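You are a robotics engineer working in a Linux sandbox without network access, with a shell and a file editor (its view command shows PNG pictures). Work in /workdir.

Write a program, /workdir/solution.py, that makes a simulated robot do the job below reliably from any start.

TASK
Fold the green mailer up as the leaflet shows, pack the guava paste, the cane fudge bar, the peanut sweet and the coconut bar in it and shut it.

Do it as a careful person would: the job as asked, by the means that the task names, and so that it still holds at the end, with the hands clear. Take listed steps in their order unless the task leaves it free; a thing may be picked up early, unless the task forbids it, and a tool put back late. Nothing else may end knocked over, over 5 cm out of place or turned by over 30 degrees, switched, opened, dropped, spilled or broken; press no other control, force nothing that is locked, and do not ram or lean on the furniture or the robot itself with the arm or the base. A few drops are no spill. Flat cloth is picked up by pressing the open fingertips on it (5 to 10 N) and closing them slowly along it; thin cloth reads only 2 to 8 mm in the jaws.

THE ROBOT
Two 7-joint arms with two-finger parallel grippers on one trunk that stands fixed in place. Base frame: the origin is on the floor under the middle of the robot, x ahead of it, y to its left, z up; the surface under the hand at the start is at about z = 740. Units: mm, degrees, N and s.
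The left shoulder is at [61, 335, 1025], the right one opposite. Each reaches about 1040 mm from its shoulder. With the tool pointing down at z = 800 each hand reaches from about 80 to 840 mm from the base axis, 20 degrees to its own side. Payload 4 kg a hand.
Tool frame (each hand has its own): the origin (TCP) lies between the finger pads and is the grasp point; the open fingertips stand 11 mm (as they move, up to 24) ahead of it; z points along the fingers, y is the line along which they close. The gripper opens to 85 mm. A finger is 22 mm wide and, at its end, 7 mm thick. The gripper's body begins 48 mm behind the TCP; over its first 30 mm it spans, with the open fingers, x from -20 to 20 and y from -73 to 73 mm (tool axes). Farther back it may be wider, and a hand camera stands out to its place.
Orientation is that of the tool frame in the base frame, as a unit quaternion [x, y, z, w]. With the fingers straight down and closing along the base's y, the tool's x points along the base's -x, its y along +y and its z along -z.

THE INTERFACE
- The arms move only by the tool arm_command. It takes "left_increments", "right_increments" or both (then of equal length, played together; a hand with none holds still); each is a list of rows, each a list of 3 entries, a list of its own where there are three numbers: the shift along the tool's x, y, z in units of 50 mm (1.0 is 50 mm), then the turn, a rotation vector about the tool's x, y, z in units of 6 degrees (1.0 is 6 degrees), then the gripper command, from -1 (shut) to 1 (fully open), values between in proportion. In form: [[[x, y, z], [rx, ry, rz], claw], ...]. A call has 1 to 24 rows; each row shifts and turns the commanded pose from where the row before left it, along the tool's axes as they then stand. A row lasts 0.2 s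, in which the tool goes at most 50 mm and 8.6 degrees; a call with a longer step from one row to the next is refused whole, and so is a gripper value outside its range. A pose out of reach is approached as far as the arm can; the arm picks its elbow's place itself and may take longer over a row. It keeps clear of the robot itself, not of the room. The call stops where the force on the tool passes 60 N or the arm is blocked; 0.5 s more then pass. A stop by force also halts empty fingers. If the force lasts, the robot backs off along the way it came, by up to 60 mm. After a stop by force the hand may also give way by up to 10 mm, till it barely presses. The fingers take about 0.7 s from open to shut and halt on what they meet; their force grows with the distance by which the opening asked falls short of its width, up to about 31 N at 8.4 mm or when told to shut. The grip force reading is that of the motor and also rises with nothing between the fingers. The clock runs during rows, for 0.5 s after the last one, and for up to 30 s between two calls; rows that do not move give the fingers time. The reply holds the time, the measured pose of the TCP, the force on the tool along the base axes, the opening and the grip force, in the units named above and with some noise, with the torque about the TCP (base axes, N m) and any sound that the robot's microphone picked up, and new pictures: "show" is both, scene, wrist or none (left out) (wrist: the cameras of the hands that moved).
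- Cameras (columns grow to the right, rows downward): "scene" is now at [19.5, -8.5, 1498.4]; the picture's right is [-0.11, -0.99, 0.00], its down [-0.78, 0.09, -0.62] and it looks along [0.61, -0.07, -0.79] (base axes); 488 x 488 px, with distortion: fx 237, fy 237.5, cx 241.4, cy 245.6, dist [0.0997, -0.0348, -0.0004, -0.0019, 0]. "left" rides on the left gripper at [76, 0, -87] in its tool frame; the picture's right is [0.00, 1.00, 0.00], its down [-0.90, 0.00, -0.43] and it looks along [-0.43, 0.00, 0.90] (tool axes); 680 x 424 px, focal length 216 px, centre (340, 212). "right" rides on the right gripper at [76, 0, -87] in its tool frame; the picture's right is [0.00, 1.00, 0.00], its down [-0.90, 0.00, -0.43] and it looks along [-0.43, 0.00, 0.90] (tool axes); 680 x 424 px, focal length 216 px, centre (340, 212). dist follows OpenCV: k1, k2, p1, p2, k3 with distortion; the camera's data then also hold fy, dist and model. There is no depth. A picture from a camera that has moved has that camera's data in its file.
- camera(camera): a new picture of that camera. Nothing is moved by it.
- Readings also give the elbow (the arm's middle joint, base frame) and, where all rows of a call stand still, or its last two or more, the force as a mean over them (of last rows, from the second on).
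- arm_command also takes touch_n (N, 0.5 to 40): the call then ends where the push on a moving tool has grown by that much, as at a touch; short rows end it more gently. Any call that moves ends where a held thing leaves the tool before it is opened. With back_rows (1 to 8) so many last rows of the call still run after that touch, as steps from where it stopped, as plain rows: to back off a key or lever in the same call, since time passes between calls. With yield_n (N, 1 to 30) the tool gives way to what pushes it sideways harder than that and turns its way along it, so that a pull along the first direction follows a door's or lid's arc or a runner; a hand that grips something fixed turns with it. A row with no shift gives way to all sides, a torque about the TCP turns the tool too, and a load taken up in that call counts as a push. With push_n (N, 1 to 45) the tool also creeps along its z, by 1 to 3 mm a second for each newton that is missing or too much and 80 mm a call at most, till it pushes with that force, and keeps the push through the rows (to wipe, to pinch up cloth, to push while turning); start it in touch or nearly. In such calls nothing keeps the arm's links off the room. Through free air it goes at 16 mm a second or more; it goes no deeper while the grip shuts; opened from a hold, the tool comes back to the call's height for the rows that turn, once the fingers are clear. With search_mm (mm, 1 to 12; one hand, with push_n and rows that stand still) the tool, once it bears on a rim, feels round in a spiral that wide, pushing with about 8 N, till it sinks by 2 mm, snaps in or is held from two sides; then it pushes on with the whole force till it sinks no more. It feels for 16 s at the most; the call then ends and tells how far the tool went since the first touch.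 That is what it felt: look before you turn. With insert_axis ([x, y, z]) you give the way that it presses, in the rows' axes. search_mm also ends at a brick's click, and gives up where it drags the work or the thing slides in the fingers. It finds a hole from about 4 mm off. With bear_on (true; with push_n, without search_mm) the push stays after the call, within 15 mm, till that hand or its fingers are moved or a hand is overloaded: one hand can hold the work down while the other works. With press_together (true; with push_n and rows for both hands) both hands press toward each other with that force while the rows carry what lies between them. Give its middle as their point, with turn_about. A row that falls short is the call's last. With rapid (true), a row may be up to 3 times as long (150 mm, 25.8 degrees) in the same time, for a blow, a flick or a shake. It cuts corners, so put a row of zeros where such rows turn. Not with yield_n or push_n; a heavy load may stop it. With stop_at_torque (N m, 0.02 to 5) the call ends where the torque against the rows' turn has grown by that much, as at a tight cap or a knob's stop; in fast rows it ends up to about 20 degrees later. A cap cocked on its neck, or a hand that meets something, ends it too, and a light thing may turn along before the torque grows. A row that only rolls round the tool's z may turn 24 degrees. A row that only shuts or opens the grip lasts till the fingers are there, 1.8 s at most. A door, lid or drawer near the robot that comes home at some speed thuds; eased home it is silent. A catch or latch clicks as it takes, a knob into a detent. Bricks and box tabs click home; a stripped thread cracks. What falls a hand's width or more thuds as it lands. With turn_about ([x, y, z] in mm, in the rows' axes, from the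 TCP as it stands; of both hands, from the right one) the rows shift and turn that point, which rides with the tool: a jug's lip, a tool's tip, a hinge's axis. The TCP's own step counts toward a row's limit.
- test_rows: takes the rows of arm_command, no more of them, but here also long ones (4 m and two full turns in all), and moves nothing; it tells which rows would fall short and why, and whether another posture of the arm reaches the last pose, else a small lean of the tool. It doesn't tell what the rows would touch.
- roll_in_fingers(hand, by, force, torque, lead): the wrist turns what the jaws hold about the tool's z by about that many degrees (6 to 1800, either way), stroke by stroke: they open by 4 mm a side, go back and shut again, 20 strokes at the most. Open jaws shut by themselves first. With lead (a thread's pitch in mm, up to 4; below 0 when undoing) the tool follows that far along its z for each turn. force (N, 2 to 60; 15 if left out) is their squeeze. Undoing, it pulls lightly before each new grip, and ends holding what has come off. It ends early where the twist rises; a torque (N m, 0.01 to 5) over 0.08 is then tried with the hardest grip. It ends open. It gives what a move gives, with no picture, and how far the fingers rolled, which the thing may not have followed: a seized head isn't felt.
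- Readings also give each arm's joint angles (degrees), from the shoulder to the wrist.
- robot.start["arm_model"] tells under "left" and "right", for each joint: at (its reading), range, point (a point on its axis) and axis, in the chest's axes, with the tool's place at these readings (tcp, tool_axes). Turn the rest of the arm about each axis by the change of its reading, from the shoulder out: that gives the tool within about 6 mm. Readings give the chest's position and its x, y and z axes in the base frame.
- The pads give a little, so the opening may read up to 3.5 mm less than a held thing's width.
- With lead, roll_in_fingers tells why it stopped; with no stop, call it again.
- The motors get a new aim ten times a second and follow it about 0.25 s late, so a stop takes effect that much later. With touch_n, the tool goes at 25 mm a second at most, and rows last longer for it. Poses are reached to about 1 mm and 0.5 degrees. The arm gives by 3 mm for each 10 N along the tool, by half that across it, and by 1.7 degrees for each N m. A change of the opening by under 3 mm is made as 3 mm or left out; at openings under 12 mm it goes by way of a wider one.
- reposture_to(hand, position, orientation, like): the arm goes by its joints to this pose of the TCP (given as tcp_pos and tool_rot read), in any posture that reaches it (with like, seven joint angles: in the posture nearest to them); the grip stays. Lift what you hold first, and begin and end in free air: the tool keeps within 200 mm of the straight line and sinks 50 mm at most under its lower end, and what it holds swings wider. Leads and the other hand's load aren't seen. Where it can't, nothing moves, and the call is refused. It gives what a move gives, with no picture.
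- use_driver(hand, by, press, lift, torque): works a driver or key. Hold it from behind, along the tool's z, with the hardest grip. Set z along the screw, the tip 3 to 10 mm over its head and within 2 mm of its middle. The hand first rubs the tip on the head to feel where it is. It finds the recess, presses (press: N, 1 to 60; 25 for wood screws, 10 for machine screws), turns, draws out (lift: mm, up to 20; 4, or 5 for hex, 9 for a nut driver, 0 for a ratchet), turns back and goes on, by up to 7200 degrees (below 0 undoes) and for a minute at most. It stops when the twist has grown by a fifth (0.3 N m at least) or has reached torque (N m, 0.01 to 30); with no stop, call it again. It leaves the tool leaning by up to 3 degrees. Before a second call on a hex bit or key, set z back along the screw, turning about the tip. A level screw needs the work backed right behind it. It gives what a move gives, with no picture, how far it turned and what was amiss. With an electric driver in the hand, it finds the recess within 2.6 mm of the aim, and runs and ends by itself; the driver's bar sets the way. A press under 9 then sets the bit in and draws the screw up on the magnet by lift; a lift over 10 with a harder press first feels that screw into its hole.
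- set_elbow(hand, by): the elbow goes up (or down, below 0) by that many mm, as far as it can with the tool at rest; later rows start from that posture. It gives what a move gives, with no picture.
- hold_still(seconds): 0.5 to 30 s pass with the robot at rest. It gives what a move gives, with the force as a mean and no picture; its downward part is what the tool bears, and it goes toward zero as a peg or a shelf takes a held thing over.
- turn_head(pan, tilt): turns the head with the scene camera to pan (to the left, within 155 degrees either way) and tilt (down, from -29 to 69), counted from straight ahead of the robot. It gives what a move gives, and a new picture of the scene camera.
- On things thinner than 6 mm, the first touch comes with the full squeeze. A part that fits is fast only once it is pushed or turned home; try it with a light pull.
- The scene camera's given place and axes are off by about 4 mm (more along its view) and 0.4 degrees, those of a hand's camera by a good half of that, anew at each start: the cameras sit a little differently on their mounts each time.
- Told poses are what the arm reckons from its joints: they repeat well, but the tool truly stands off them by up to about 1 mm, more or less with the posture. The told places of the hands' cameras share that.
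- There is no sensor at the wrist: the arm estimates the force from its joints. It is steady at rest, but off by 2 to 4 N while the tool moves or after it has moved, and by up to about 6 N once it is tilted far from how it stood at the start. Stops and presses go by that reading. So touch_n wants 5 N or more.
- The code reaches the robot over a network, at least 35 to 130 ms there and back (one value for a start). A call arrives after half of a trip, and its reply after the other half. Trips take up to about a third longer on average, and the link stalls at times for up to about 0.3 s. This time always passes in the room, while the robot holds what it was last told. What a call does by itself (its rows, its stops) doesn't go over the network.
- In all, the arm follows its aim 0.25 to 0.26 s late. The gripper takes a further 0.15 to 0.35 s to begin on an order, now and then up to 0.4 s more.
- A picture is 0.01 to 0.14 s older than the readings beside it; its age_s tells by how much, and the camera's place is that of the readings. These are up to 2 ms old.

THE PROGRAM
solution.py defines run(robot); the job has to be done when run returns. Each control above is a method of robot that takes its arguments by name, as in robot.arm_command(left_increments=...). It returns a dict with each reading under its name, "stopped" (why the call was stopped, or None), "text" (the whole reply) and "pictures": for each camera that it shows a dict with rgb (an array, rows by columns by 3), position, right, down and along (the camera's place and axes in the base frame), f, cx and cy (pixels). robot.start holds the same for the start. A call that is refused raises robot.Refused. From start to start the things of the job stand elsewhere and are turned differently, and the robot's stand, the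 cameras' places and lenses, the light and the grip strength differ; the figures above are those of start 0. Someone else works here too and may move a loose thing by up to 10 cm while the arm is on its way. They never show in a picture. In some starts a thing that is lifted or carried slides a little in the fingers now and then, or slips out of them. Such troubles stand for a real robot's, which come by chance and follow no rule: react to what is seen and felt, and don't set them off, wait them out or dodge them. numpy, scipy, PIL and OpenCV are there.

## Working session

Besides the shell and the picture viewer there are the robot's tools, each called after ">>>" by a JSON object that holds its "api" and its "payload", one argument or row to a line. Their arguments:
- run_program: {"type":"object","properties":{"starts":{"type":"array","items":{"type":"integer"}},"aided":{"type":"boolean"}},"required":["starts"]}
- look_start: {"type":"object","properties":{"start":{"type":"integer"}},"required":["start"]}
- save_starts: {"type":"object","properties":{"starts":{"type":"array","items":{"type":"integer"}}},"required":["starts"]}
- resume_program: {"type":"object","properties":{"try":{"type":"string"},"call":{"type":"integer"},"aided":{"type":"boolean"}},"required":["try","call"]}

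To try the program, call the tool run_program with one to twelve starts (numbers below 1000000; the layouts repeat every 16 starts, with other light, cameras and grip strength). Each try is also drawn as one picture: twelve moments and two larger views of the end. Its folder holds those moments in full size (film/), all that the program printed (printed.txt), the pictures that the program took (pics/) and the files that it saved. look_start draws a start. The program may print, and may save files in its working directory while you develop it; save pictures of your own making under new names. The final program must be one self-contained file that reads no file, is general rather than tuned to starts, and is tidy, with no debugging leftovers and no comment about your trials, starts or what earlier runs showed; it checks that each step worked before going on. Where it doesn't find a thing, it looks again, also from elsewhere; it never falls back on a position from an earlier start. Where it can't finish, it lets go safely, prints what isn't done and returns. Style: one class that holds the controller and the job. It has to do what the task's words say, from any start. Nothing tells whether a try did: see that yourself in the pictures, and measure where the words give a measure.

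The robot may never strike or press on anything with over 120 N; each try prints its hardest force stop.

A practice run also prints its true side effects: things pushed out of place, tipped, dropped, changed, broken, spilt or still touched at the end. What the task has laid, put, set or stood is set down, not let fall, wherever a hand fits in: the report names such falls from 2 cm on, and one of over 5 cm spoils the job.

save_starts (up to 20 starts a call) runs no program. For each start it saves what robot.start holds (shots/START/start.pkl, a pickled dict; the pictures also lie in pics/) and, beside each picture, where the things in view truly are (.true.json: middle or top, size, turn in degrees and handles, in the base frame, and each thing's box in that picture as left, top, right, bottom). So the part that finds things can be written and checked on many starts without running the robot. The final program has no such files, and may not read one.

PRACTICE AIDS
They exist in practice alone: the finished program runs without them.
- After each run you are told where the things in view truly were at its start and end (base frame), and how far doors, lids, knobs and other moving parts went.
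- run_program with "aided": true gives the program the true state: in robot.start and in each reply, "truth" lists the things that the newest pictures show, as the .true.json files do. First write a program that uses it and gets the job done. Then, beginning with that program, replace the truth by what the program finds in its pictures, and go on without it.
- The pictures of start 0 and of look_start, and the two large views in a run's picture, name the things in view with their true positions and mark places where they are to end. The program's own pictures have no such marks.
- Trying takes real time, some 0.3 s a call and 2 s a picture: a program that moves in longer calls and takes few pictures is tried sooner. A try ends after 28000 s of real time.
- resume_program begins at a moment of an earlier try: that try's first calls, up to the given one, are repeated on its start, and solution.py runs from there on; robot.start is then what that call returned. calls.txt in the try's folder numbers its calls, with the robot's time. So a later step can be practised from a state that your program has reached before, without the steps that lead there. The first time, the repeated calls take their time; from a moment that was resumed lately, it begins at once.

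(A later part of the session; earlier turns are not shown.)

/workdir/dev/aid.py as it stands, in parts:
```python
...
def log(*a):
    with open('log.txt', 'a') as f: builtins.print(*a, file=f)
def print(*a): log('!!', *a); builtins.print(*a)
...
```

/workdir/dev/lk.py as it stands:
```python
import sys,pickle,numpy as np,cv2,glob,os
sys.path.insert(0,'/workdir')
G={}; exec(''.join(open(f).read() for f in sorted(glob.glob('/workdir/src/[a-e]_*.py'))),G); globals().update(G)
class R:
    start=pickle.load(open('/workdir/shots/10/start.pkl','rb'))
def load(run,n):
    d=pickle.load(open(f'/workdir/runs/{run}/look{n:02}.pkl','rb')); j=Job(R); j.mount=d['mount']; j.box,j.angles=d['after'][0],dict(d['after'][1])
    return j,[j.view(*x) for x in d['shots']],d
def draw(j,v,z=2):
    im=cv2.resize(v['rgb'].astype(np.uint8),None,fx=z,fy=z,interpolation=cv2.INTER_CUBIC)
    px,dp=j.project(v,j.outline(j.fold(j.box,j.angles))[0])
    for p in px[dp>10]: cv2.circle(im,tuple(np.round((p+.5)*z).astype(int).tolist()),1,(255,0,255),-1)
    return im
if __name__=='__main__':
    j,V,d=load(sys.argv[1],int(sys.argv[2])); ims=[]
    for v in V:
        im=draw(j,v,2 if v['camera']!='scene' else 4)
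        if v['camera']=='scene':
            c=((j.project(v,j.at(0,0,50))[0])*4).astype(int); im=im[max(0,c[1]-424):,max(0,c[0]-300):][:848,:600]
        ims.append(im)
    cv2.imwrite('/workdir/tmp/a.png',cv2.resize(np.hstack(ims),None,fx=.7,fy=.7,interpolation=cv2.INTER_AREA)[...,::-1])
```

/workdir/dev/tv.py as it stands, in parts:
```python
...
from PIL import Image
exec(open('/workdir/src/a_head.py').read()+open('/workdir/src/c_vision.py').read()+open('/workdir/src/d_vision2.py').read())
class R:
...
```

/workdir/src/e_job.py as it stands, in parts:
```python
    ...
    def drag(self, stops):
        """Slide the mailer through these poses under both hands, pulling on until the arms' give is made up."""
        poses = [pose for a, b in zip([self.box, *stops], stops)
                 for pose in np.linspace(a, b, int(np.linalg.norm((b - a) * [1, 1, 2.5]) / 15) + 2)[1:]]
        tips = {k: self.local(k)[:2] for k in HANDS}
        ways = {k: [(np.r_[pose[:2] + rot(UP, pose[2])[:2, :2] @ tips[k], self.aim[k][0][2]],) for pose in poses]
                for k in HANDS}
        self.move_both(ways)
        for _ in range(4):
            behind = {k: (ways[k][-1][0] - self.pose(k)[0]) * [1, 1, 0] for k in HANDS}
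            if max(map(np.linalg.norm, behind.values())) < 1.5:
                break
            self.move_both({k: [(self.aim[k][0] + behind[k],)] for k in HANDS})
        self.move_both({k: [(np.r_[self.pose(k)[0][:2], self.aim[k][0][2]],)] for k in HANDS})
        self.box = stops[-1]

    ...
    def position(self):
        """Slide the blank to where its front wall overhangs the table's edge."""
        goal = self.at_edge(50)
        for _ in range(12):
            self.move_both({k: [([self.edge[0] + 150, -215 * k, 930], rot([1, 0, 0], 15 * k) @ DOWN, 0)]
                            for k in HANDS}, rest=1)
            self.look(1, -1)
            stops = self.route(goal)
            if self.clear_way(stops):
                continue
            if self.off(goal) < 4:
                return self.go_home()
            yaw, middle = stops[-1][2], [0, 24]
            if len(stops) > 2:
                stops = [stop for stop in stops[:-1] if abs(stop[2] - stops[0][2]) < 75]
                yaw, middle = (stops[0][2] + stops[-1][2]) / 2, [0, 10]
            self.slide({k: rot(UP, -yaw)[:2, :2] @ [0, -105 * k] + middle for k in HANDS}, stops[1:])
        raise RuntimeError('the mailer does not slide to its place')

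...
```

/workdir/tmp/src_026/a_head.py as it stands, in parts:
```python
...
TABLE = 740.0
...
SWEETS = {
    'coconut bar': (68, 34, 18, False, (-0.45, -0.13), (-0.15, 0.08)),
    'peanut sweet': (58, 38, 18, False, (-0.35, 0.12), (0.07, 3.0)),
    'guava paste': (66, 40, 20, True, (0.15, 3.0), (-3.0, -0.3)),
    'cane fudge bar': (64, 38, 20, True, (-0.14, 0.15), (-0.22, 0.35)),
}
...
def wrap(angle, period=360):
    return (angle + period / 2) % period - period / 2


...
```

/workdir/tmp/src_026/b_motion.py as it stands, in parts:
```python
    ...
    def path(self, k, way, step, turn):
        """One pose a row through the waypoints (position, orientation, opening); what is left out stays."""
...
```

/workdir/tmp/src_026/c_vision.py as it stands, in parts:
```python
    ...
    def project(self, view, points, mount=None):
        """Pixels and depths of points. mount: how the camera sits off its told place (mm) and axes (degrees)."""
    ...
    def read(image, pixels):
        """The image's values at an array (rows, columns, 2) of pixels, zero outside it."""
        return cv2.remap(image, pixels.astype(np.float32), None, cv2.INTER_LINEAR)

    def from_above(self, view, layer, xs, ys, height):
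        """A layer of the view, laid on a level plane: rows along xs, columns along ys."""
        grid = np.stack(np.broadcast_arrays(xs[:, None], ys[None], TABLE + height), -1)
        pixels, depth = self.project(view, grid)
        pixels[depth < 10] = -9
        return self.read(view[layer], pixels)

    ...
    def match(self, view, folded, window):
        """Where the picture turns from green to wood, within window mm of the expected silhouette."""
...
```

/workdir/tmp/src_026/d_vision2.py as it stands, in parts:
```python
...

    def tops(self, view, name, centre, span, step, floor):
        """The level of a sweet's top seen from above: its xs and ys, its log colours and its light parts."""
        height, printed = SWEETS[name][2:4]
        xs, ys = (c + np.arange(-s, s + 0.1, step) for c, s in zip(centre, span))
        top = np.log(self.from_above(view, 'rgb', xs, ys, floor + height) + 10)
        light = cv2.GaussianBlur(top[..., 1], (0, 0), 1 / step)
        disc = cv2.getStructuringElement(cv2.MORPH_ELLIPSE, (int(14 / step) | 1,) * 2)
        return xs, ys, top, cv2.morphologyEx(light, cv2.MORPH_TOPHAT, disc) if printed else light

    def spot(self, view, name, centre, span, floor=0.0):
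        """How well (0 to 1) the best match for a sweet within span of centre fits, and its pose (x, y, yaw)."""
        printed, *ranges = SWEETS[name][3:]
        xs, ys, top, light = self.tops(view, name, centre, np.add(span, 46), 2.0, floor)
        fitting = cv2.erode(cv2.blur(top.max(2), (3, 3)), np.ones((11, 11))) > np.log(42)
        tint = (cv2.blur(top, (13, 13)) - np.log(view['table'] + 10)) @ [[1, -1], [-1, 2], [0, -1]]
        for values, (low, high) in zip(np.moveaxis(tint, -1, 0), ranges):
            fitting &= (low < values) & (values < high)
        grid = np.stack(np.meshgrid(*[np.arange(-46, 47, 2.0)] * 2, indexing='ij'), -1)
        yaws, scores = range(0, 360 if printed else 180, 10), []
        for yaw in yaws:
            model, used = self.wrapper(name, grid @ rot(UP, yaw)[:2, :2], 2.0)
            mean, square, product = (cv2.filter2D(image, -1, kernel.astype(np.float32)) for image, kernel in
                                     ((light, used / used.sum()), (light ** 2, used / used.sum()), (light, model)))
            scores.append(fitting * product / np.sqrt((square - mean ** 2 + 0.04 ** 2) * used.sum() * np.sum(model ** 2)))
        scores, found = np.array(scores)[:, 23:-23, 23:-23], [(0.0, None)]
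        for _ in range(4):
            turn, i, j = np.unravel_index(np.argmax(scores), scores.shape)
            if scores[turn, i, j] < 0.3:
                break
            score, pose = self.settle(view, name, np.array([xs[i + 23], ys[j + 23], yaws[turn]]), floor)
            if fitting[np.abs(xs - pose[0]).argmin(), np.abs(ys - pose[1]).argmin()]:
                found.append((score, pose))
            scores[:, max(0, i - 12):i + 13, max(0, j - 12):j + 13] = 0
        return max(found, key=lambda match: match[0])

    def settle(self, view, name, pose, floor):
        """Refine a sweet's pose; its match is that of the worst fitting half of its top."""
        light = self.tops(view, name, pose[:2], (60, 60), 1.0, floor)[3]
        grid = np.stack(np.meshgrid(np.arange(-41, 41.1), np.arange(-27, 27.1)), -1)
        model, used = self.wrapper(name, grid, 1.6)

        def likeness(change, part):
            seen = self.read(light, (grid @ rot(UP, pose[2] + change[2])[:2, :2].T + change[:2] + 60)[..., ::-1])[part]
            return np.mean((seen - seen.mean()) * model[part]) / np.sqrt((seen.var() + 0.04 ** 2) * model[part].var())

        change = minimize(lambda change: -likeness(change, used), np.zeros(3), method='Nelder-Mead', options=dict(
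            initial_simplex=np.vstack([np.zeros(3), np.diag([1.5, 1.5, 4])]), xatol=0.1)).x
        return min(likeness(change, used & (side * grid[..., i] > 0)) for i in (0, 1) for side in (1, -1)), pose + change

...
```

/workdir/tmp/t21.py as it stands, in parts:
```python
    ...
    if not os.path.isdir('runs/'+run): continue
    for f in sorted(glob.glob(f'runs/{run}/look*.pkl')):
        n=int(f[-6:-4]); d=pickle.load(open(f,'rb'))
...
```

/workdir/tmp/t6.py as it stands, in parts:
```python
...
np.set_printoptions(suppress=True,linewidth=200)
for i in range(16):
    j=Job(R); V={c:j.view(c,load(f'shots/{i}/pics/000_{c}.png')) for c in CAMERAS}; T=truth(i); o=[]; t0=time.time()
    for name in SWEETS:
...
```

```bash
cd /workdir; grep -n "sight" runs/026_start31/log.txt | tail -22; cat > tmp/t25.py <<'E'
import sys; sys.path.insert(0,'/workdir/dev')
from lk import *
for n in (42,43,46,49):
    j,V,d=load('026_start31',n); v=V[-1]; name=d['name']; t=d['truth'].get(name); print(n,name,d['args'],t and (t['centre'],t['yaw']),v['table'])
    centre,span,floor=d['args']
    xs,ys,top,light=j.tops(v,name,centre,np.add(span,46),2.,floor)
    i,k=np.abs(xs-t['centre'][0]).argmin(),np.abs(ys-t['centre'][1]).argmin()
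    er=cv2.erode(cv2.blur(top.max(2),(3,3)),np.ones((11,11)))
    tint=(cv2.blur(top,(13,13))-np.log(v['table']+10))@[[1,-1],[-1,2],[0,-1]]
    print(np.exp(er[i,k]),tint[i,k],j.spot(v,name,centre,span,floor), j.settle(v,name,np.array([*t['centre'][:2],t['yaw']]),floor),j.settle(v,name,np.array([*t['centre'][:2],t['yaw']+180]),floor))
    cv2.imwrite(f'tmp/x{n}.png',v['rgb'][...,::-1])
ims=[cv2.imread(f'tmp/x{n}.png') for n in (42,43)]
cv2.imwrite('tmp/a.png',np.hstack(ims))
E
python3 tmp/t25.py
```

```text
33:  sight#5 cane  0.75  762,330,125 err -1.1,-1.1,0 z750
221:  sight#27 cocon 0.95  483,-349,3 err 1.1,0.1,1 z749
223:  sight#28 cocon 0.94  482,-349,3 err -0.1,-0.3,1 z749
236:  sight#30 cocon 0.89  594,29,1 err 0.1,0.4,1 z752
244:  sight#32 peanu 0.93  734,-330,174 err 0.9,-0.0,0 z749
246:  sight#33 peanu 0.89  733,-330,174 err 0.1,0.1,0 z749
259:  sight#35 peanu 0.91  594,-26,0 err 1.3,0.1,0 z752
267:  sight#37 guava 0.77  538,399,330 err 0.6,0.1,-0 z750
269:  sight#38 guava 0.68  538,399,330 err 0.8,-0.2,0 z750
282:  sight#40 guava 0.79  592,31,180 err 0.1,0.0,-1 z771
290:  sight#42 cane  0.81  673,370,125 err -0.8,-1.0,0 z750
292:  sight#43 cane  0.02 NONE 617,498,0 err -57.4,127.0,55 z750
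297:  sight#44 cane  0.75  673,368,125 err -1.1,-2.5,0 z750
304:  sight#45 cane  0.79  673,370,125 err -0.7,-1.1,0 z750
306:  sight#46 cane  0.05 NONE 624,498,0 err -50.3,126.8,55 z750
311:  sight#47 cane  0.73  673,368,125 err -1.0,-2.8,0 z750
318:  sight#48 cane  0.79  673,370,125 err -0.8,-0.9,0 z750
320:  sight#49 cane  0.06 NONE 622,497,-0 err -52.5,126.1,55 z750
325:  sight#50 cane  0.75  673,368,125 err -0.9,-3.0,0 z750
332:  sight#51 cane  0.78  674,370,125 err -0.4,-1.1,0 z750
334:  sight#52 cane  0.76  674,369,125 err -0.3,-1.5,0 z750
347:  sight#54 cane  0.70  594,-31,0 err 1.3,0.0,-1 z771
42 cane fudge bar (array([672.60621438, 370.        ]), (130, 130), 0.0) ([674.0, 371.0, 750.0], 125.0) [154. 109.  78.]
161.52487 [0.07150555 0.204072  ] (np.float64(0.8110793733066576), array([673.15818519, 369.97120374, 125.12498116])) (np.float64(0.814891409578606), array([673.15181912, 370.00028604, 125.14639357])) (np.float64(0.2284203177887954), array([678.01860189, 373.41648423, 304.62337368]))
43 cane fudge bar (array([673.15818519, 369.97120374]), (130, 130), 0.0) ([674.0, 371.0, 750.0], 125.0) [148. 105.  75.]
142.06117 [0.06970787 0.18544912] (np.float64(0.024258894703628055), array([6.16619954e+02, 4.98019175e+02, 7.59768900e-02])) (np.float64(0.7708857726880769), array([673.69618065, 369.60653059, 125.28500948])) (np.float64(0.24252890104960478), array([678.46911426, 373.07260487, 305.7522547 ]))
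46 cane fudge bar (array([673.32085722, 369.85320183]), (130, 130), 0.0) ([674.0, 371.0, 750.0], 125.0) [135.  95.  68.]
129.38266 [0.07474327 0.19613266] (np.float64(0.05400662878103516), array([6.23740556e+02, 4.97769733e+02, 3.47072337e-01])) (np.float64(0.7630873578102984), array([673.78448813, 369.51692537, 125.24740074])) (np.float64(0.23658733390410797), array([678.50926036, 372.91778882, 305.77366971]))
49 cane fudge bar (array([673.19455983, 370.10041662]), (130, 130), 0.0) ([674.0, 371.0, 750.0], 125.0) [134.  95.  67.]
126.42378 [0.08767223 0.1713748 ] (np.float64(0.057586397514348804), array([ 6.21546024e+02,  4.97092140e+02, -8.38393732e-02])) (np.float64(0.7386774720921412), array([673.48086714, 369.19876834, 125.27122279])) (np.float64(0.21711928803168137), array([678.30339945, 372.51478306, 305.15064686]))[ WARN:0@0.647] global loadsave.cpp:1063 imwrite_ Unsupported depth image for selected encoder is fallbacked to CV_8U.
```

```bash
cd /workdir; cat > tmp/t25.py <<'E'
import sys; sys.path.insert(0,'/workdir/dev')
from lk import *
src=''.join(open(f).read() for f in sorted(glob.glob('/workdir/src/[a-e]_*.py')))
src=src.replace("            if scores[turn, i, j] < 0.3:","            print(scores[turn,i,j],xs[i+23],ys[j+23],yaws[turn])\n            if scores[turn, i, j] < 0.3:").replace("for _ in range(4):\n            turn, i, j","for _ in range(9):\n            turn, i, j")
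exec(src,G); import lk; lk.Job=G['Job']
for n in (43,46):
    j,V,d=lk.load('026_start31',n); v=V[-1]; name=d['name']
    centre,span,floor=d['args']
    print(j.spot(v,name,centre,span,floor))
    xs,ys,top,light=j.tops(v,name,centre,np.add(span,46),2.,floor)
im=np.hstack([(np.exp(top)-10).clip(0,255)[...,::-1],np.repeat((light*255).clip(0,255)[...,None],3,2)]).astype(np.uint8)
im=cv2.resize(im,None,fx=2.4,fy=2.4)
cv2.imwrite('tmp/a.png',np.hstack([v['rgb'][...,::-1].astype(np.uint8),im[:424]]))
E
python3 tmp/t25.py
```

```text
0.680031001144462 617.1581851867818 497.97120374272777 0
0.6683207262329551 645.1581851867818 497.97120374272777 0
0.6233934834918505 643.1581851867818 471.97120374272777 180
0.5603580419919694 601.1581851867818 359.97120374272777 160
0.5138508455094929 707.1581851867818 427.97120374272777 280
0.4991411181801336 673.1581851867818 369.97120374272777 120
0.4343475020371975 617.1581851867818 465.97120374272777 0
0.39195450547487964 591.1581851867818 499.97120374272777 350
0.3381706783935634 669.1581851867818 465.97120374272777 0
(np.float64(0.7741022397928881), array([673.69604985, 369.59128319, 125.3307562 ]))
0.6793055549447724 623.3208572213218 497.853201829805 0
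0.6535435233083491 649.3208572213218 497.853201829805 0
0.6220818737118313 639.3208572213218 471.853201829805 180
0.5368910312058081 603.3208572213218 359.853201829805 160
0.508546512820508 673.3208572213218 369.853201829805 120
0.503633032423399 707.3208572213218 427.853201829805 280
0.5010932370223863 597.3208572213218 497.853201829805 0
0.4661352359423708 665.3208572213218 465.853201829805 0
0.39524122887044116 613.3208572213218 471.853201829805 180
(np.float64(0.7647895006123111), array([673.80415279, 369.51106089, 125.26107043]))
```

View /workdir/tmp/a.png

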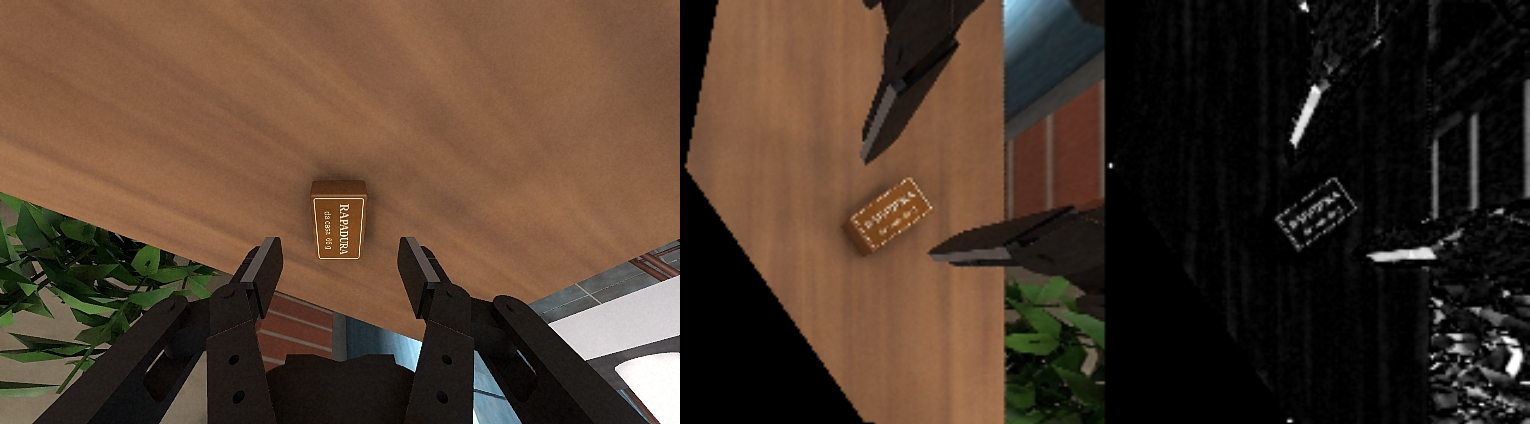

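```bash
cd /workdir; python3 - <<'E'
s=open('src/d_vision2.py').read()
s=s.replace('''    def tops(self, view, name, centre, span, step, floor):
        """The level of a sweet's top seen from above: its xs and ys, its log colours and its light parts."""
        height, printed = SWEETS[name][2:4]
        xs, ys = (c + np.arange(-s, s + 0.1, step) for c, s in zip(centre, span))
        top = np.log(self.from_above(view, 'rgb', xs, ys, floor + height) + 10)
        light = cv2.GaussianBlur(top[..., 1], (0, 0), 1 / step)
        disc = cv2.getStructuringElement(cv2.MORPH_ELLIPSE, (int(14 / step) | 1,) * 2)
        return xs, ys, top, cv2.morphologyEx(light, cv2.MORPH_TOPHAT, disc) if printed else light
''','''    def tops(self, view, name, centre, span, step, floor):
        """The level of a sweet's top seen from above: its xs and ys, its log colours and its light parts."""
        height, printed = SWEETS[name][2:4]
        xs, ys = (c + np.arange(-s, s + 0.1) for c, s in zip(centre, span))
        top = np.log(self.from_above(view, 'rgb', xs, ys, floor + height) + 10)
        light = cv2.GaussianBlur(top[..., 1], (0, 0), 1)
        if printed:
            light = cv2.morphologyEx(light, cv2.MORPH_TOPHAT, cv2.getStructuringElement(cv2.MORPH_ELLIPSE, (15, 15)))
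        return xs[::step], ys[::step], top[::step, ::step], light[::step, ::step]
''')
s=s.replace("np.add(span, 46), 2.0, floor)","np.add(span, 46), 2, floor)").replace("(60, 60), 1.0, floor)","(60, 60), 1, floor)")
s=s.replace("for _ in range(4):\n            turn, i, j","for _ in range(12):\n            turn, i, j")
open('src/d_vision2.py','w').write(s)
s=open('src/a_head.py').read()
s=s.replace("(-0.45, -0.13), (-0.15, 0.08))","(-0.45, -0.13), (-0.15, 0.1))").replace("(-0.14, 0.15), (-0.22, 0.35))","(-0.17, 0.17), (-0.22, 0.35))")
open('src/a_head.py','w').write(s)
E
cat > tmp/t22.py <<'E'
import sys,time; sys.path.insert(0,'/workdir/dev')
from lk import *
import re
src=''.join(open(f).read() for f in sorted(glob.glob('/workdir/src/[a-e]_*.py')))
src=src.replace("return max(found, key=lambda match: match[0])","return found")
exec(src,G); Job=G['Job']
import lk; lk.Job=Job
cv2.setNumThreads(1)
part=int(sys.argv[1]); out=[]
runs=[r[5:] for r in sorted(glob.glob('runs/%s_start*'%(sys.argv[2] if len(sys.argv)>2 else '02[4-9]'))) if os.path.isdir(r)]
for run in runs[part::2]:
    for f in sorted(glob.glob(f'runs/{run}/look*.pkl')):
        n=int(f[-6:-4]); d=pickle.load(open(f,'rb'))
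        if d['tag']=='look': continue
        j,V,d=lk.load(run,n)
        if d['tag']=='survey': cases=[(nm,[v for v in V if v['camera']!='scene'],((670,0),(240,560),0.)) for nm in SWEETS]
        else: cases=[(d['name'],V[-1:],d['args'])]
        for name,vs,args in cases:
            t=d['truth'].get(name)
            if not t: continue
            t0=time.time()
            fs=[m for v in vs for m in j.spot(v,name,*args) if m[1] is not None]
            e=lambda m:np.linalg.norm(m[1][:2]-t['centre'][:2])
            tr=max([m for m in fs if e(m)<10],key=lambda m:m[0],default=(0,np.zeros(3))); fa=max([m for m in fs if e(m)>=10],key=lambda m:m[0],default=(0,np.zeros(3)))
            rank=[i for i,m in enumerate(fs) if m is tr] if len(vs)==1 else ''
            print(name[:5],'box' if args[2] else d['tag'],f'{tr[0]:.2f} {fa[0]:.2f} {e(tr):.1f}',run,n,fa[1].round(),rank,f'{time.time()-t0:.1f}s',flush=True)
E
(OMP_NUM_THREADS=1 python3 tmp/t22.py 0 > tmp/r0.txt &  OMP_NUM_THREADS=1 python3 tmp/t22.py 1 > tmp/r1.txt; wait); cat tmp/r0.txt tmp/r1.txt | wc -l
for n in cocon peanu guava "cane "; do for k in survey sight box; do echo "== $n $k"; cat tmp/r[01].txt | grep "^$n $k" | sort -k3,3n | head -3;  cat tmp/r[01].txt | grep "^$n $k" | sort -k4,4nr | head -2; done; done
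```

```text
381
== cocon survey
cocon survey 0.89 0.78 1.3 024_start0 0 [754. 183.  15.]  2.8s
cocon survey 0.93 0.65 0.8 025_start16 0 [514. 419.  64.]  2.7s
cocon survey 0.93 0.67 4.5 025_start30 0 [ 782. -326.   13.]  2.8s
cocon survey 0.95 0.81 1.5 025_start17 0 [725. 348. 106.]  5.5s
cocon survey 0.89 0.78 1.3 024_start0 0 [754. 183.  15.]  2.8s
== cocon sight
cocon sight 0.00 0.56 876.1 024_start11 3 [ 932. -283.  109.] [] 0.2s
cocon sight 0.75 0.56 3.0 026_start23 25 [ 875. -228.  156.] [0] 0.2s
cocon sight 0.79 0.58 1.8 025_start17 25 [ 615. -360.  108.] [0] 0.2s
cocon sight 0.88 0.69 2.2 025_start21 2 [ 742. -292.   82.] [0] 0.1s
cocon sight 0.84 0.67 2.6 025_start21 3 [ 741. -293.   83.] [0] 0.2s
== cocon box
cocon box 0.00 0.00 636.3 026_start29 25 [0. 0. 0.] [] 0.1s
cocon box 0.00 0.00 770.3 025_start30 24 [0. 0. 0.] [] 0.1s
cocon box 0.80 0.00 3.2 025_start21 32 [0. 0. 0.] [0] 0.1s
cocon box 0.00 0.00 636.3 026_start29 25 [0. 0. 0.] [] 0.1s
cocon box 0.00 0.00 770.3 025_start30 24 [0. 0. 0.] [] 0.1s
== peanu survey
peanu survey 0.85 0.55 4.3 026_start29 0 [ 737. -234.   20.]  2.7s
peanu survey 0.86 0.50 1.6 025_start27 0 [531. 419.  62.]  2.8s
peanu survey 0.88 0.54 1.5 025_start30 0 [428. 436. 172.]  2.8s
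peanu survey 0.93 0.70 3.7 025_start16 0 [513. 417.  69.]  2.8s
peanu survey 0.92 0.69 0.5 026_start74 0 [711. 496. 167.]  2.8s
== peanu sight
peanu sight 0.69 0.24 1.2 025_start17 33 [ 510. -356.   11.] [0] 0.1s
peanu sight 0.70 0.25 1.3 025_start17 30 [ 510. -356.   12.] [0] 0.1s
peanu sight 0.70 0.27 0.9 025_start27 33 [ 660. -464.  105.] [0] 0.1s
peanu sight 0.91 0.61 3.3 026_start18 2 [ 756. -199.   33.] [0] 0.2s
peanu sight 0.91 0.58 1.1 026_start19 10 [ 705. -341.   29.] [0] 0.2s
== peanu box
peanu box 0.87 0.00 0.5 025_start27 35 [0. 0. 0.] [0] 0.1s
peanu box 0.87 0.36 0.5 025_start17 38 [611.  41.  90.] [0] 0.1s
peanu box 0.87 0.38 2.0 025_start21 37 [583.  43.  89.] [0] 0.1s
peanu box 0.88 0.39 1.0 026_start29 38 [578.  41.  89.] [0] 0.1s
peanu box 0.89 0.39 1.2 026_start22 46 [608.  40.  90.] [0] 0.1s
== guava survey
guava survey 0.54 0.33 2.8 025_start24 0 [778. 287. 115.]  4.2s
guava survey 0.59 0.00 2.3 025_start16 0 [0. 0. 0.]  4.2s
guava survey 0.68 0.00 0.4 026_start28 0 [0. 0. 0.]  3.9s
guava survey 0.83 0.42 0.7 025_start17 0 [559. 290. 101.]  8.0s
guava survey 0.83 0.37 1.7 026_start18 0 [508. 277. 299.]  4.1s
== guava sight
guava sight 0.00 0.35 844.7 024_start11 4 [839. 151. 243.] [] 0.2s
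guava sight 0.45 0.00 8.3 025_start27 4 [0. 0. 0.] [0] 0.2s
guava sight 0.50 0.25 0.8 025_start30 3 [753. 356. 314.] [0] 0.2s
guava sight 0.00 0.35 844.7 024_start11 4 [839. 151. 243.] [] 0.2s
guava sight 0.50 0.25 0.8 025_start30 3 [753. 356. 314.] [0] 0.2s
== guava box
guava box 0.69 0.00 0.3 025_start17 43 [0. 0. 0.] [0] 0.1s
guava box 0.71 0.00 0.9 026_start22 51 [0. 0. 0.] [0] 0.1s
guava box 0.71 0.00 1.3 026_start28 50 [0. 0. 0.] [0] 0.1s
guava box 0.83 0.16 0.3 026_start19 49 [575.  30. 181.] [0] 0.1s
guava box 0.86 0.15 0.8 026_start25 35 [574.  28. 180.] [0] 0.1s
== cane  survey
cane  survey 0.74 0.16 0.5 026_start28 0 [475. 532.   0.]  4.5s
cane  survey 0.77 0.11 1.0 026_start23 0 [608. 525. 180.]  4.5s
cane  survey 0.78 0.40 0.5 024_start7 0 [622. 468.   0.]  4.8s
cane  survey 0.78 0.40 0.5 024_start7 0 [622. 468.   0.]  4.8s
cane  survey 0.82 0.40 0.7 024_start0 0 [526. 283. 347.]  4.8s
== cane  sight
cane  sight 0.37 0.40 1.0 025_start21 4 [822. 188. 246.] [0] 0.2s
cane  sight 0.51 0.05 1.5 025_start21 5 [758. 119.  11.] [2] 0.3s
cane  sight 0.58 0.03 0.6 026_start31 4 [832. 203. 271.] [2] 0.2s
cane  sight 0.37 0.40 1.0 025_start21 4 [822. 188. 246.] [0] 0.2s
cane  sight 0.69 0.40 0.5 025_start24 9 [600. 236.  68.] [0] 0.3s
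== cane  box
cane  box 0.55 0.00 1.2 025_start27 45 [0. 0. 0.] [0] 0.1s
cane  box 0.64 0.00 1.5 026_start28 55 [0. 0. 0.] [0] 0.1s
cane  box 0.66 0.00 1.6 026_start18 43 [0. 0. 0.] [0] 0.1s
cane  box 0.66 0.08 0.3 025_start24 54 [572. -29.  92.] [0] 0.1s
cane  box 0.55 0.00 1.2 025_start27 45 [0. 0. 0.] [0] 0.1s
```

```bash
cd /workdir; cat tmp/r[01].txt | grep "^cocon survey" | sort -k4,4nr | head -8; cat > tmp/t26.py <<'E'
import sys; sys.path.insert(0,'/workdir/dev')
from lk import *
ims=[]
def mark(j,v,p,c):
    im=v['rgb'].astype(np.uint8).copy()
    px=j.project(v,np.array([*p,TABLE+19.]))[0]; cv2.circle(im,tuple(px.round().astype(int).tolist()),22,c,1); return im
j,V,d=load('025_start21',4); ims.append(mark(j,V[-1],(822,188),(255,0,255)))
j,V,d=load('025_start27',4); ims.append(mark(j,V[-1],d['truth'][d['name']]['centre'][:2],(255,0,255)))
for run,p in (('024_start0',(754,183)),('025_start17',(725,348))):
    j,V,d=load(run,0); V=[v for v in V if v['camera']!='scene']
    v=max(V,key=lambda v:j.spot(v,'coconut bar',p,(10,10))[0]); ims.append(mark(j,v,p,(255,0,255)))
    print({k:t['centre'] for k,t in d['truth'].items() if 'centre' in t})
cv2.imwrite('tmp/a.png',np.vstack([np.hstack(ims[:2]),np.hstack(ims[2:])])[...,::-1])
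E
python3 tmp/t26.py
```

```text
cocon survey 0.95 0.81 1.5 025_start17 0 [725. 348. 106.]  5.5s
cocon survey 0.89 0.78 1.3 024_start0 0 [754. 183.  15.]  2.8s
cocon survey 0.95 0.73 3.7 026_start29 0 [ 642. -356.  175.]  2.6s
cocon survey 0.95 0.70 1.7 026_start74 0 [706. 497. 174.]  2.7s
cocon survey 0.93 0.68 2.9 025_start21 0 [ 740. -292.   83.]  2.8s
cocon survey 0.93 0.67 4.5 025_start30 0 [ 782. -326.   13.]  2.8s
cocon survey 0.95 0.66 3.5 025_start27 0 [ 841. -414.   18.]  2.9s
cocon survey 0.97 0.66 2.2 026_start23 0 [ 775. -367.  110.]  2.6s
{'green mailer': [631.0, -127.0, 741.0], 'guava paste': [753.0, 183.0, 750.0], 'cane fudge bar': [512.0, 288.0, 750.0], 'peanut sweet': [563.0, -464.0, 749.0], 'coconut bar': [684.0, -409.0, 749.0], 'green mailer tuck flap': [599.0, 113.0, 741.0], 'green mailer left lid wing': [507.0, 23.0, 741.0], 'green mailer lid': [610.0, 36.0, 741.0], 'green mailer left front ear': [529.0, -223.0, 741.0], 'green mailer left back ear': [508.0, -61.0, 741.0], 'green mailer back wall': [620.0, -45.0, 741.0], 'green mailer front wall': [642.0, -209.0, 741.0], 'green mailer right lid wing': [712.0, 50.0, 741.0], 'green mailer left wall top': [477.0, -147.0, 741.0], 'green mailer left inner wall': [446.0, -151.0, 741.0], 'green mailer left outer wall': [510.0, -143.0, 741.0], 'green mailer right front ear': [754.0, -193.0, 741.0], 'green mailer right outer wall': [752.0, -111.0, 741.0], 'green mailer right wall top': [785.0, -107.0, 741.0]}
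{'green mailer': [523.0, 14.0, 741.0], 'guava paste': [560.0, 278.0, 750.0], 'cane fudge bar': [724.0, 351.0, 750.0], 'peanut sweet': [515.0, -383.0, 749.0], 'coconut bar': [612.0, -312.0, 749.0], 'green mailer right inner wall': [537.0, -172.0, 741.0], 'green mailer right wall top': [535.0, -141.0, 741.0], 'green mailer left inner wall': [509.0, 200.0, 741.0], 'green mailer left wall top': [511.0, 168.0, 741.0], 'green mailer left outer wall': [514.0, 136.0, 741.0], 'green mailer right outer wall': [532.0, -108.0, 741.0], 'green mailer right front ear': [450.0, -106.0, 741.0], 'green mailer left front ear': [433.0, 121.0, 741.0], 'green mailer left back ear': [596.0, 133.0, 741.0], 'green mailer right back ear': [613.0, -93.0, 741.0], 'green mailer left lid wing': [680.0, 129.0, 741.0], 'green mailer right lid wing': [695.0, -77.0, 741.0], 'clothes brush': [560.0, -620.0, 755.0]}
```

View /workdir/tmp/a.png

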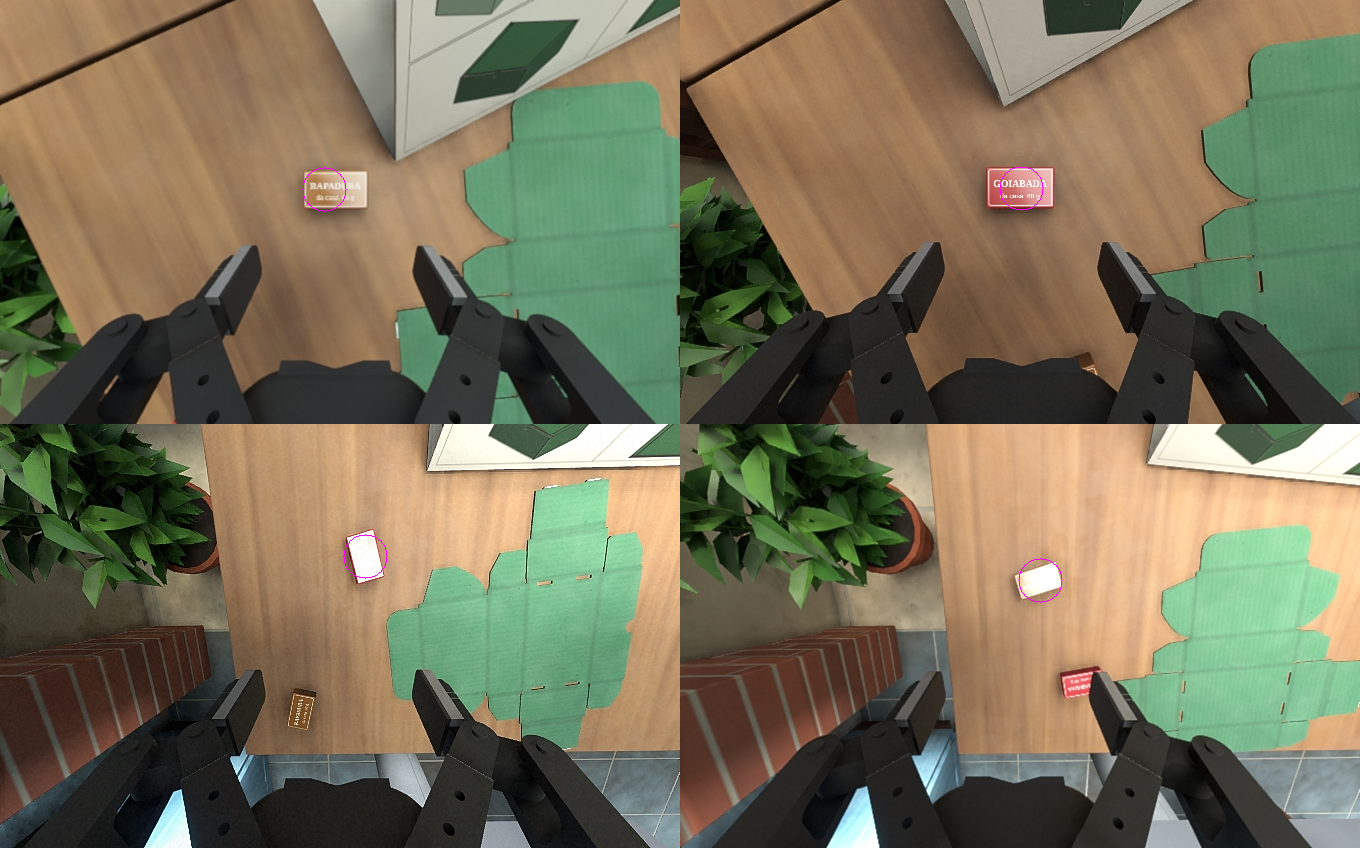

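```bash
cd /workdir; cat > tmp/t27.py <<'E'
import sys,time; sys.path.insert(0,'/workdir/dev')
from lk import *
import lk
base=''.join(open(f).read() for f in sorted(glob.glob('/workdir/src/[a-e]_*.py'))).replace("return max(found, key=lambda match: match[0])","return found")
base=base.replace("scores[:, max(0, i - 12):i + 13, max(0, j - 12):j + 13] = 0","scores[np.abs(wrap(np.array(yaws) - yaws[turn])) <= 90 + 90 * (not printed), max(0, i - 12):i + 13, max(0, j - 12):j + 13] = 0").replace("range(12):\n            turn, i","range(16):\n            turn, i")
old="            light = cv2.morphologyEx(light, cv2.MORPH_TOPHAT, cv2.getStructuringElement(cv2.MORPH_ELLIPSE, (15, 15)))\n"
assert old in base
VAR={'a':old,
'c':old+"            light *= 0.7 / (0.15 + cv2.blur(cv2.dilate(light, np.ones((15, 15))), (9, 9)))\n",
'd':"            light = cv2.GaussianBlur(top[..., 2], (0, 0), 1)\n"+old+"            light *= 0.7 / (0.2 + cv2.blur(cv2.dilate(light, np.ones((15, 15))), (9, 9)))\n",
'e':old.replace('15, 15','9, 9')+"            light *= 0.7 / (0.15 + cv2.blur(cv2.dilate(light, np.ones((15, 15))), (9, 9)))\n",
}
cv2.setNumThreads(1)
runs=[r[5:] for r in sorted(glob.glob('runs/02[4-9]_start*')) if os.path.isdir(r)]
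for var in sys.argv[1]:
  exec(base.replace(old,VAR[var]),G); lk.Job=G['Job']; o=open(f'tmp/v_{var}.txt','w')
  for run in runs:
    for f in sorted(glob.glob(f'runs/{run}/look*.pkl')):
        n=int(f[-6:-4]); d=pickle.load(open(f,'rb'))
        if d['tag']!='sight' or not SWEETS[d['name']][3]: continue
        j,V,d=lk.load(run,n); name=d['name']; t=d['truth'].get(name)
        if not t: continue
        fs=[m for m in j.spot(V[-1],name,*d['args']) if m[1] is not None]
        e=lambda m:np.linalg.norm(m[1][:2]-t['centre'][:2])
        tr=max([m for m in fs if e(m)<10],key=lambda m:m[0],default=(0,np.zeros(3))); fa=max([m for m in fs if e(m)>=10],key=lambda m:m[0],default=(0,np.zeros(3)))
        print(name[:5],'box' if d['args'][2] else d['tag'],f'{tr[0]:.2f} {fa[0]:.2f} {e(tr):.1f}',run,n,fa[1].round(),file=o,flush=True)
E
(OMP_NUM_THREADS=1 python3 tmp/t27.py ac &  OMP_NUM_THREADS=1 python3 tmp/t27.py de; wait); for v in a c d e; do echo == $v; sort -k3,3n tmp/v_$v.txt | head -6;  sort -k4,4nr tmp/v_$v.txt| head -3; sort -k5,5nr tmp/v_$v.txt| head -3; done
```

```text
== a
guava sight 0.00 0.35 844.7 024_start11 4 [839. 151. 243.]
cane  sight 0.37 0.40 1.0 025_start21 4 [822. 188. 246.]
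guava sight 0.45 0.33 8.3 025_start27 4 [847. 148.  63.]
guava sight 0.50 0.00 0.8 025_start30 3 [0. 0. 0.]
cane  sight 0.51 0.30 1.5 025_start21 5 [828. 183.  67.]
guava sight 0.54 0.32 2.5 025_start27 5 [846. 146.  63.]
cane  sight 0.37 0.40 1.0 025_start21 4 [822. 188. 246.]
cane  sight 0.69 0.40 0.5 025_start24 9 [600. 236.  68.]
guava sight 0.00 0.35 844.7 024_start11 4 [839. 151. 243.]
guava sight 0.00 0.35 844.7 024_start11 4 [839. 151. 243.]
guava sight 0.45 0.33 8.3 025_start27 4 [847. 148.  63.]
cane  sight 0.66 0.06 2.6 024_start10 3 [773. 301. 270.]
== c
guava sight 0.00 0.38 844.7 024_start11 4 [839. 151. 242.]
guava sight 0.44 0.36 8.1 025_start27 4 [847. 148.  63.]
cane  sight 0.53 0.17 1.0 025_start21 4 [876. 173.   2.]
cane  sight 0.55 0.30 1.5 025_start21 5 [828. 182.  67.]
guava sight 0.55 0.00 0.8 025_start30 3 [0. 0. 0.]
cane  box 0.58 0.00 1.3 025_start27 45 [0. 0. 0.]
guava sight 0.00 0.38 844.7 024_start11 4 [839. 151. 242.]
guava sight 0.44 0.36 8.1 025_start27 4 [847. 148.  63.]
cane  sight 0.83 0.33 0.8 025_start30 4 [767. 236. 183.]
guava sight 0.00 0.38 844.7 024_start11 4 [839. 151. 242.]
guava sight 0.44 0.36 8.1 025_start27 4 [847. 148.  63.]
cane  sight 0.73 0.29 2.6 024_start10 3 [686. 430.  -2.]
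== d
guava sight 0.00 0.37 844.7 024_start11 4 [839. 151. 242.]
guava sight 0.46 0.36 7.8 025_start27 4 [847. 148.  63.]
cane  box 0.55 0.00 1.2 025_start27 45 [0. 0. 0.]
cane  sight 0.55 0.27 1.4 025_start21 5 [828. 182.  67.]
cane  sight 0.58 0.13 1.0 025_start21 4 [756. 291. 132.]
guava sight 0.59 0.00 2.5 025_start27 5 [0. 0. 0.]
guava sight 0.78 0.43 0.8 026_start31 37 [527. 405. 330.]
guava sight 0.00 0.37 844.7 024_start11 4 [839. 151. 242.]
guava sight 0.46 0.36 7.8 025_start27 4 [847. 148.  63.]
guava sight 0.00 0.37 844.7 024_start11 4 [839. 151. 242.]
guava sight 0.46 0.36 7.8 025_start27 4 [847. 148.  63.]
cane  sight 0.71 0.24 2.6 024_start10 3 [686. 430.  -2.]
== e
guava sight 0.00 0.37 844.7 024_start11 4 [839. 151. 242.]
guava sight 0.42 0.33 8.2 025_start27 4 [847. 149.  63.]
cane  sight 0.48 0.12 1.1 025_start21 4 [877. 179. 182.]
cane  sight 0.52 0.31 1.5 025_start21 5 [828. 182.  68.]
guava sight 0.54 0.00 0.8 025_start30 3 [0. 0. 0.]
guava sight 0.59 0.00 2.5 025_start27 5 [0. 0. 0.]
guava sight 0.83 0.41 0.7 026_start19 12 [779. 214. 326.]
guava sight 0.00 0.37 844.7 024_start11 4 [839. 151. 242.]
guava sight 0.77 0.37 1.3 026_start19 13 [780. 214. 327.]
guava sight 0.00 0.37 844.7 024_start11 4 [839. 151. 242.]
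guava sight 0.42 0.33 8.2 025_start27 4 [847. 149.  63.]
cane  sight 0.74 0.22 2.6 024_start10 3 [790. 202. 180.]
```

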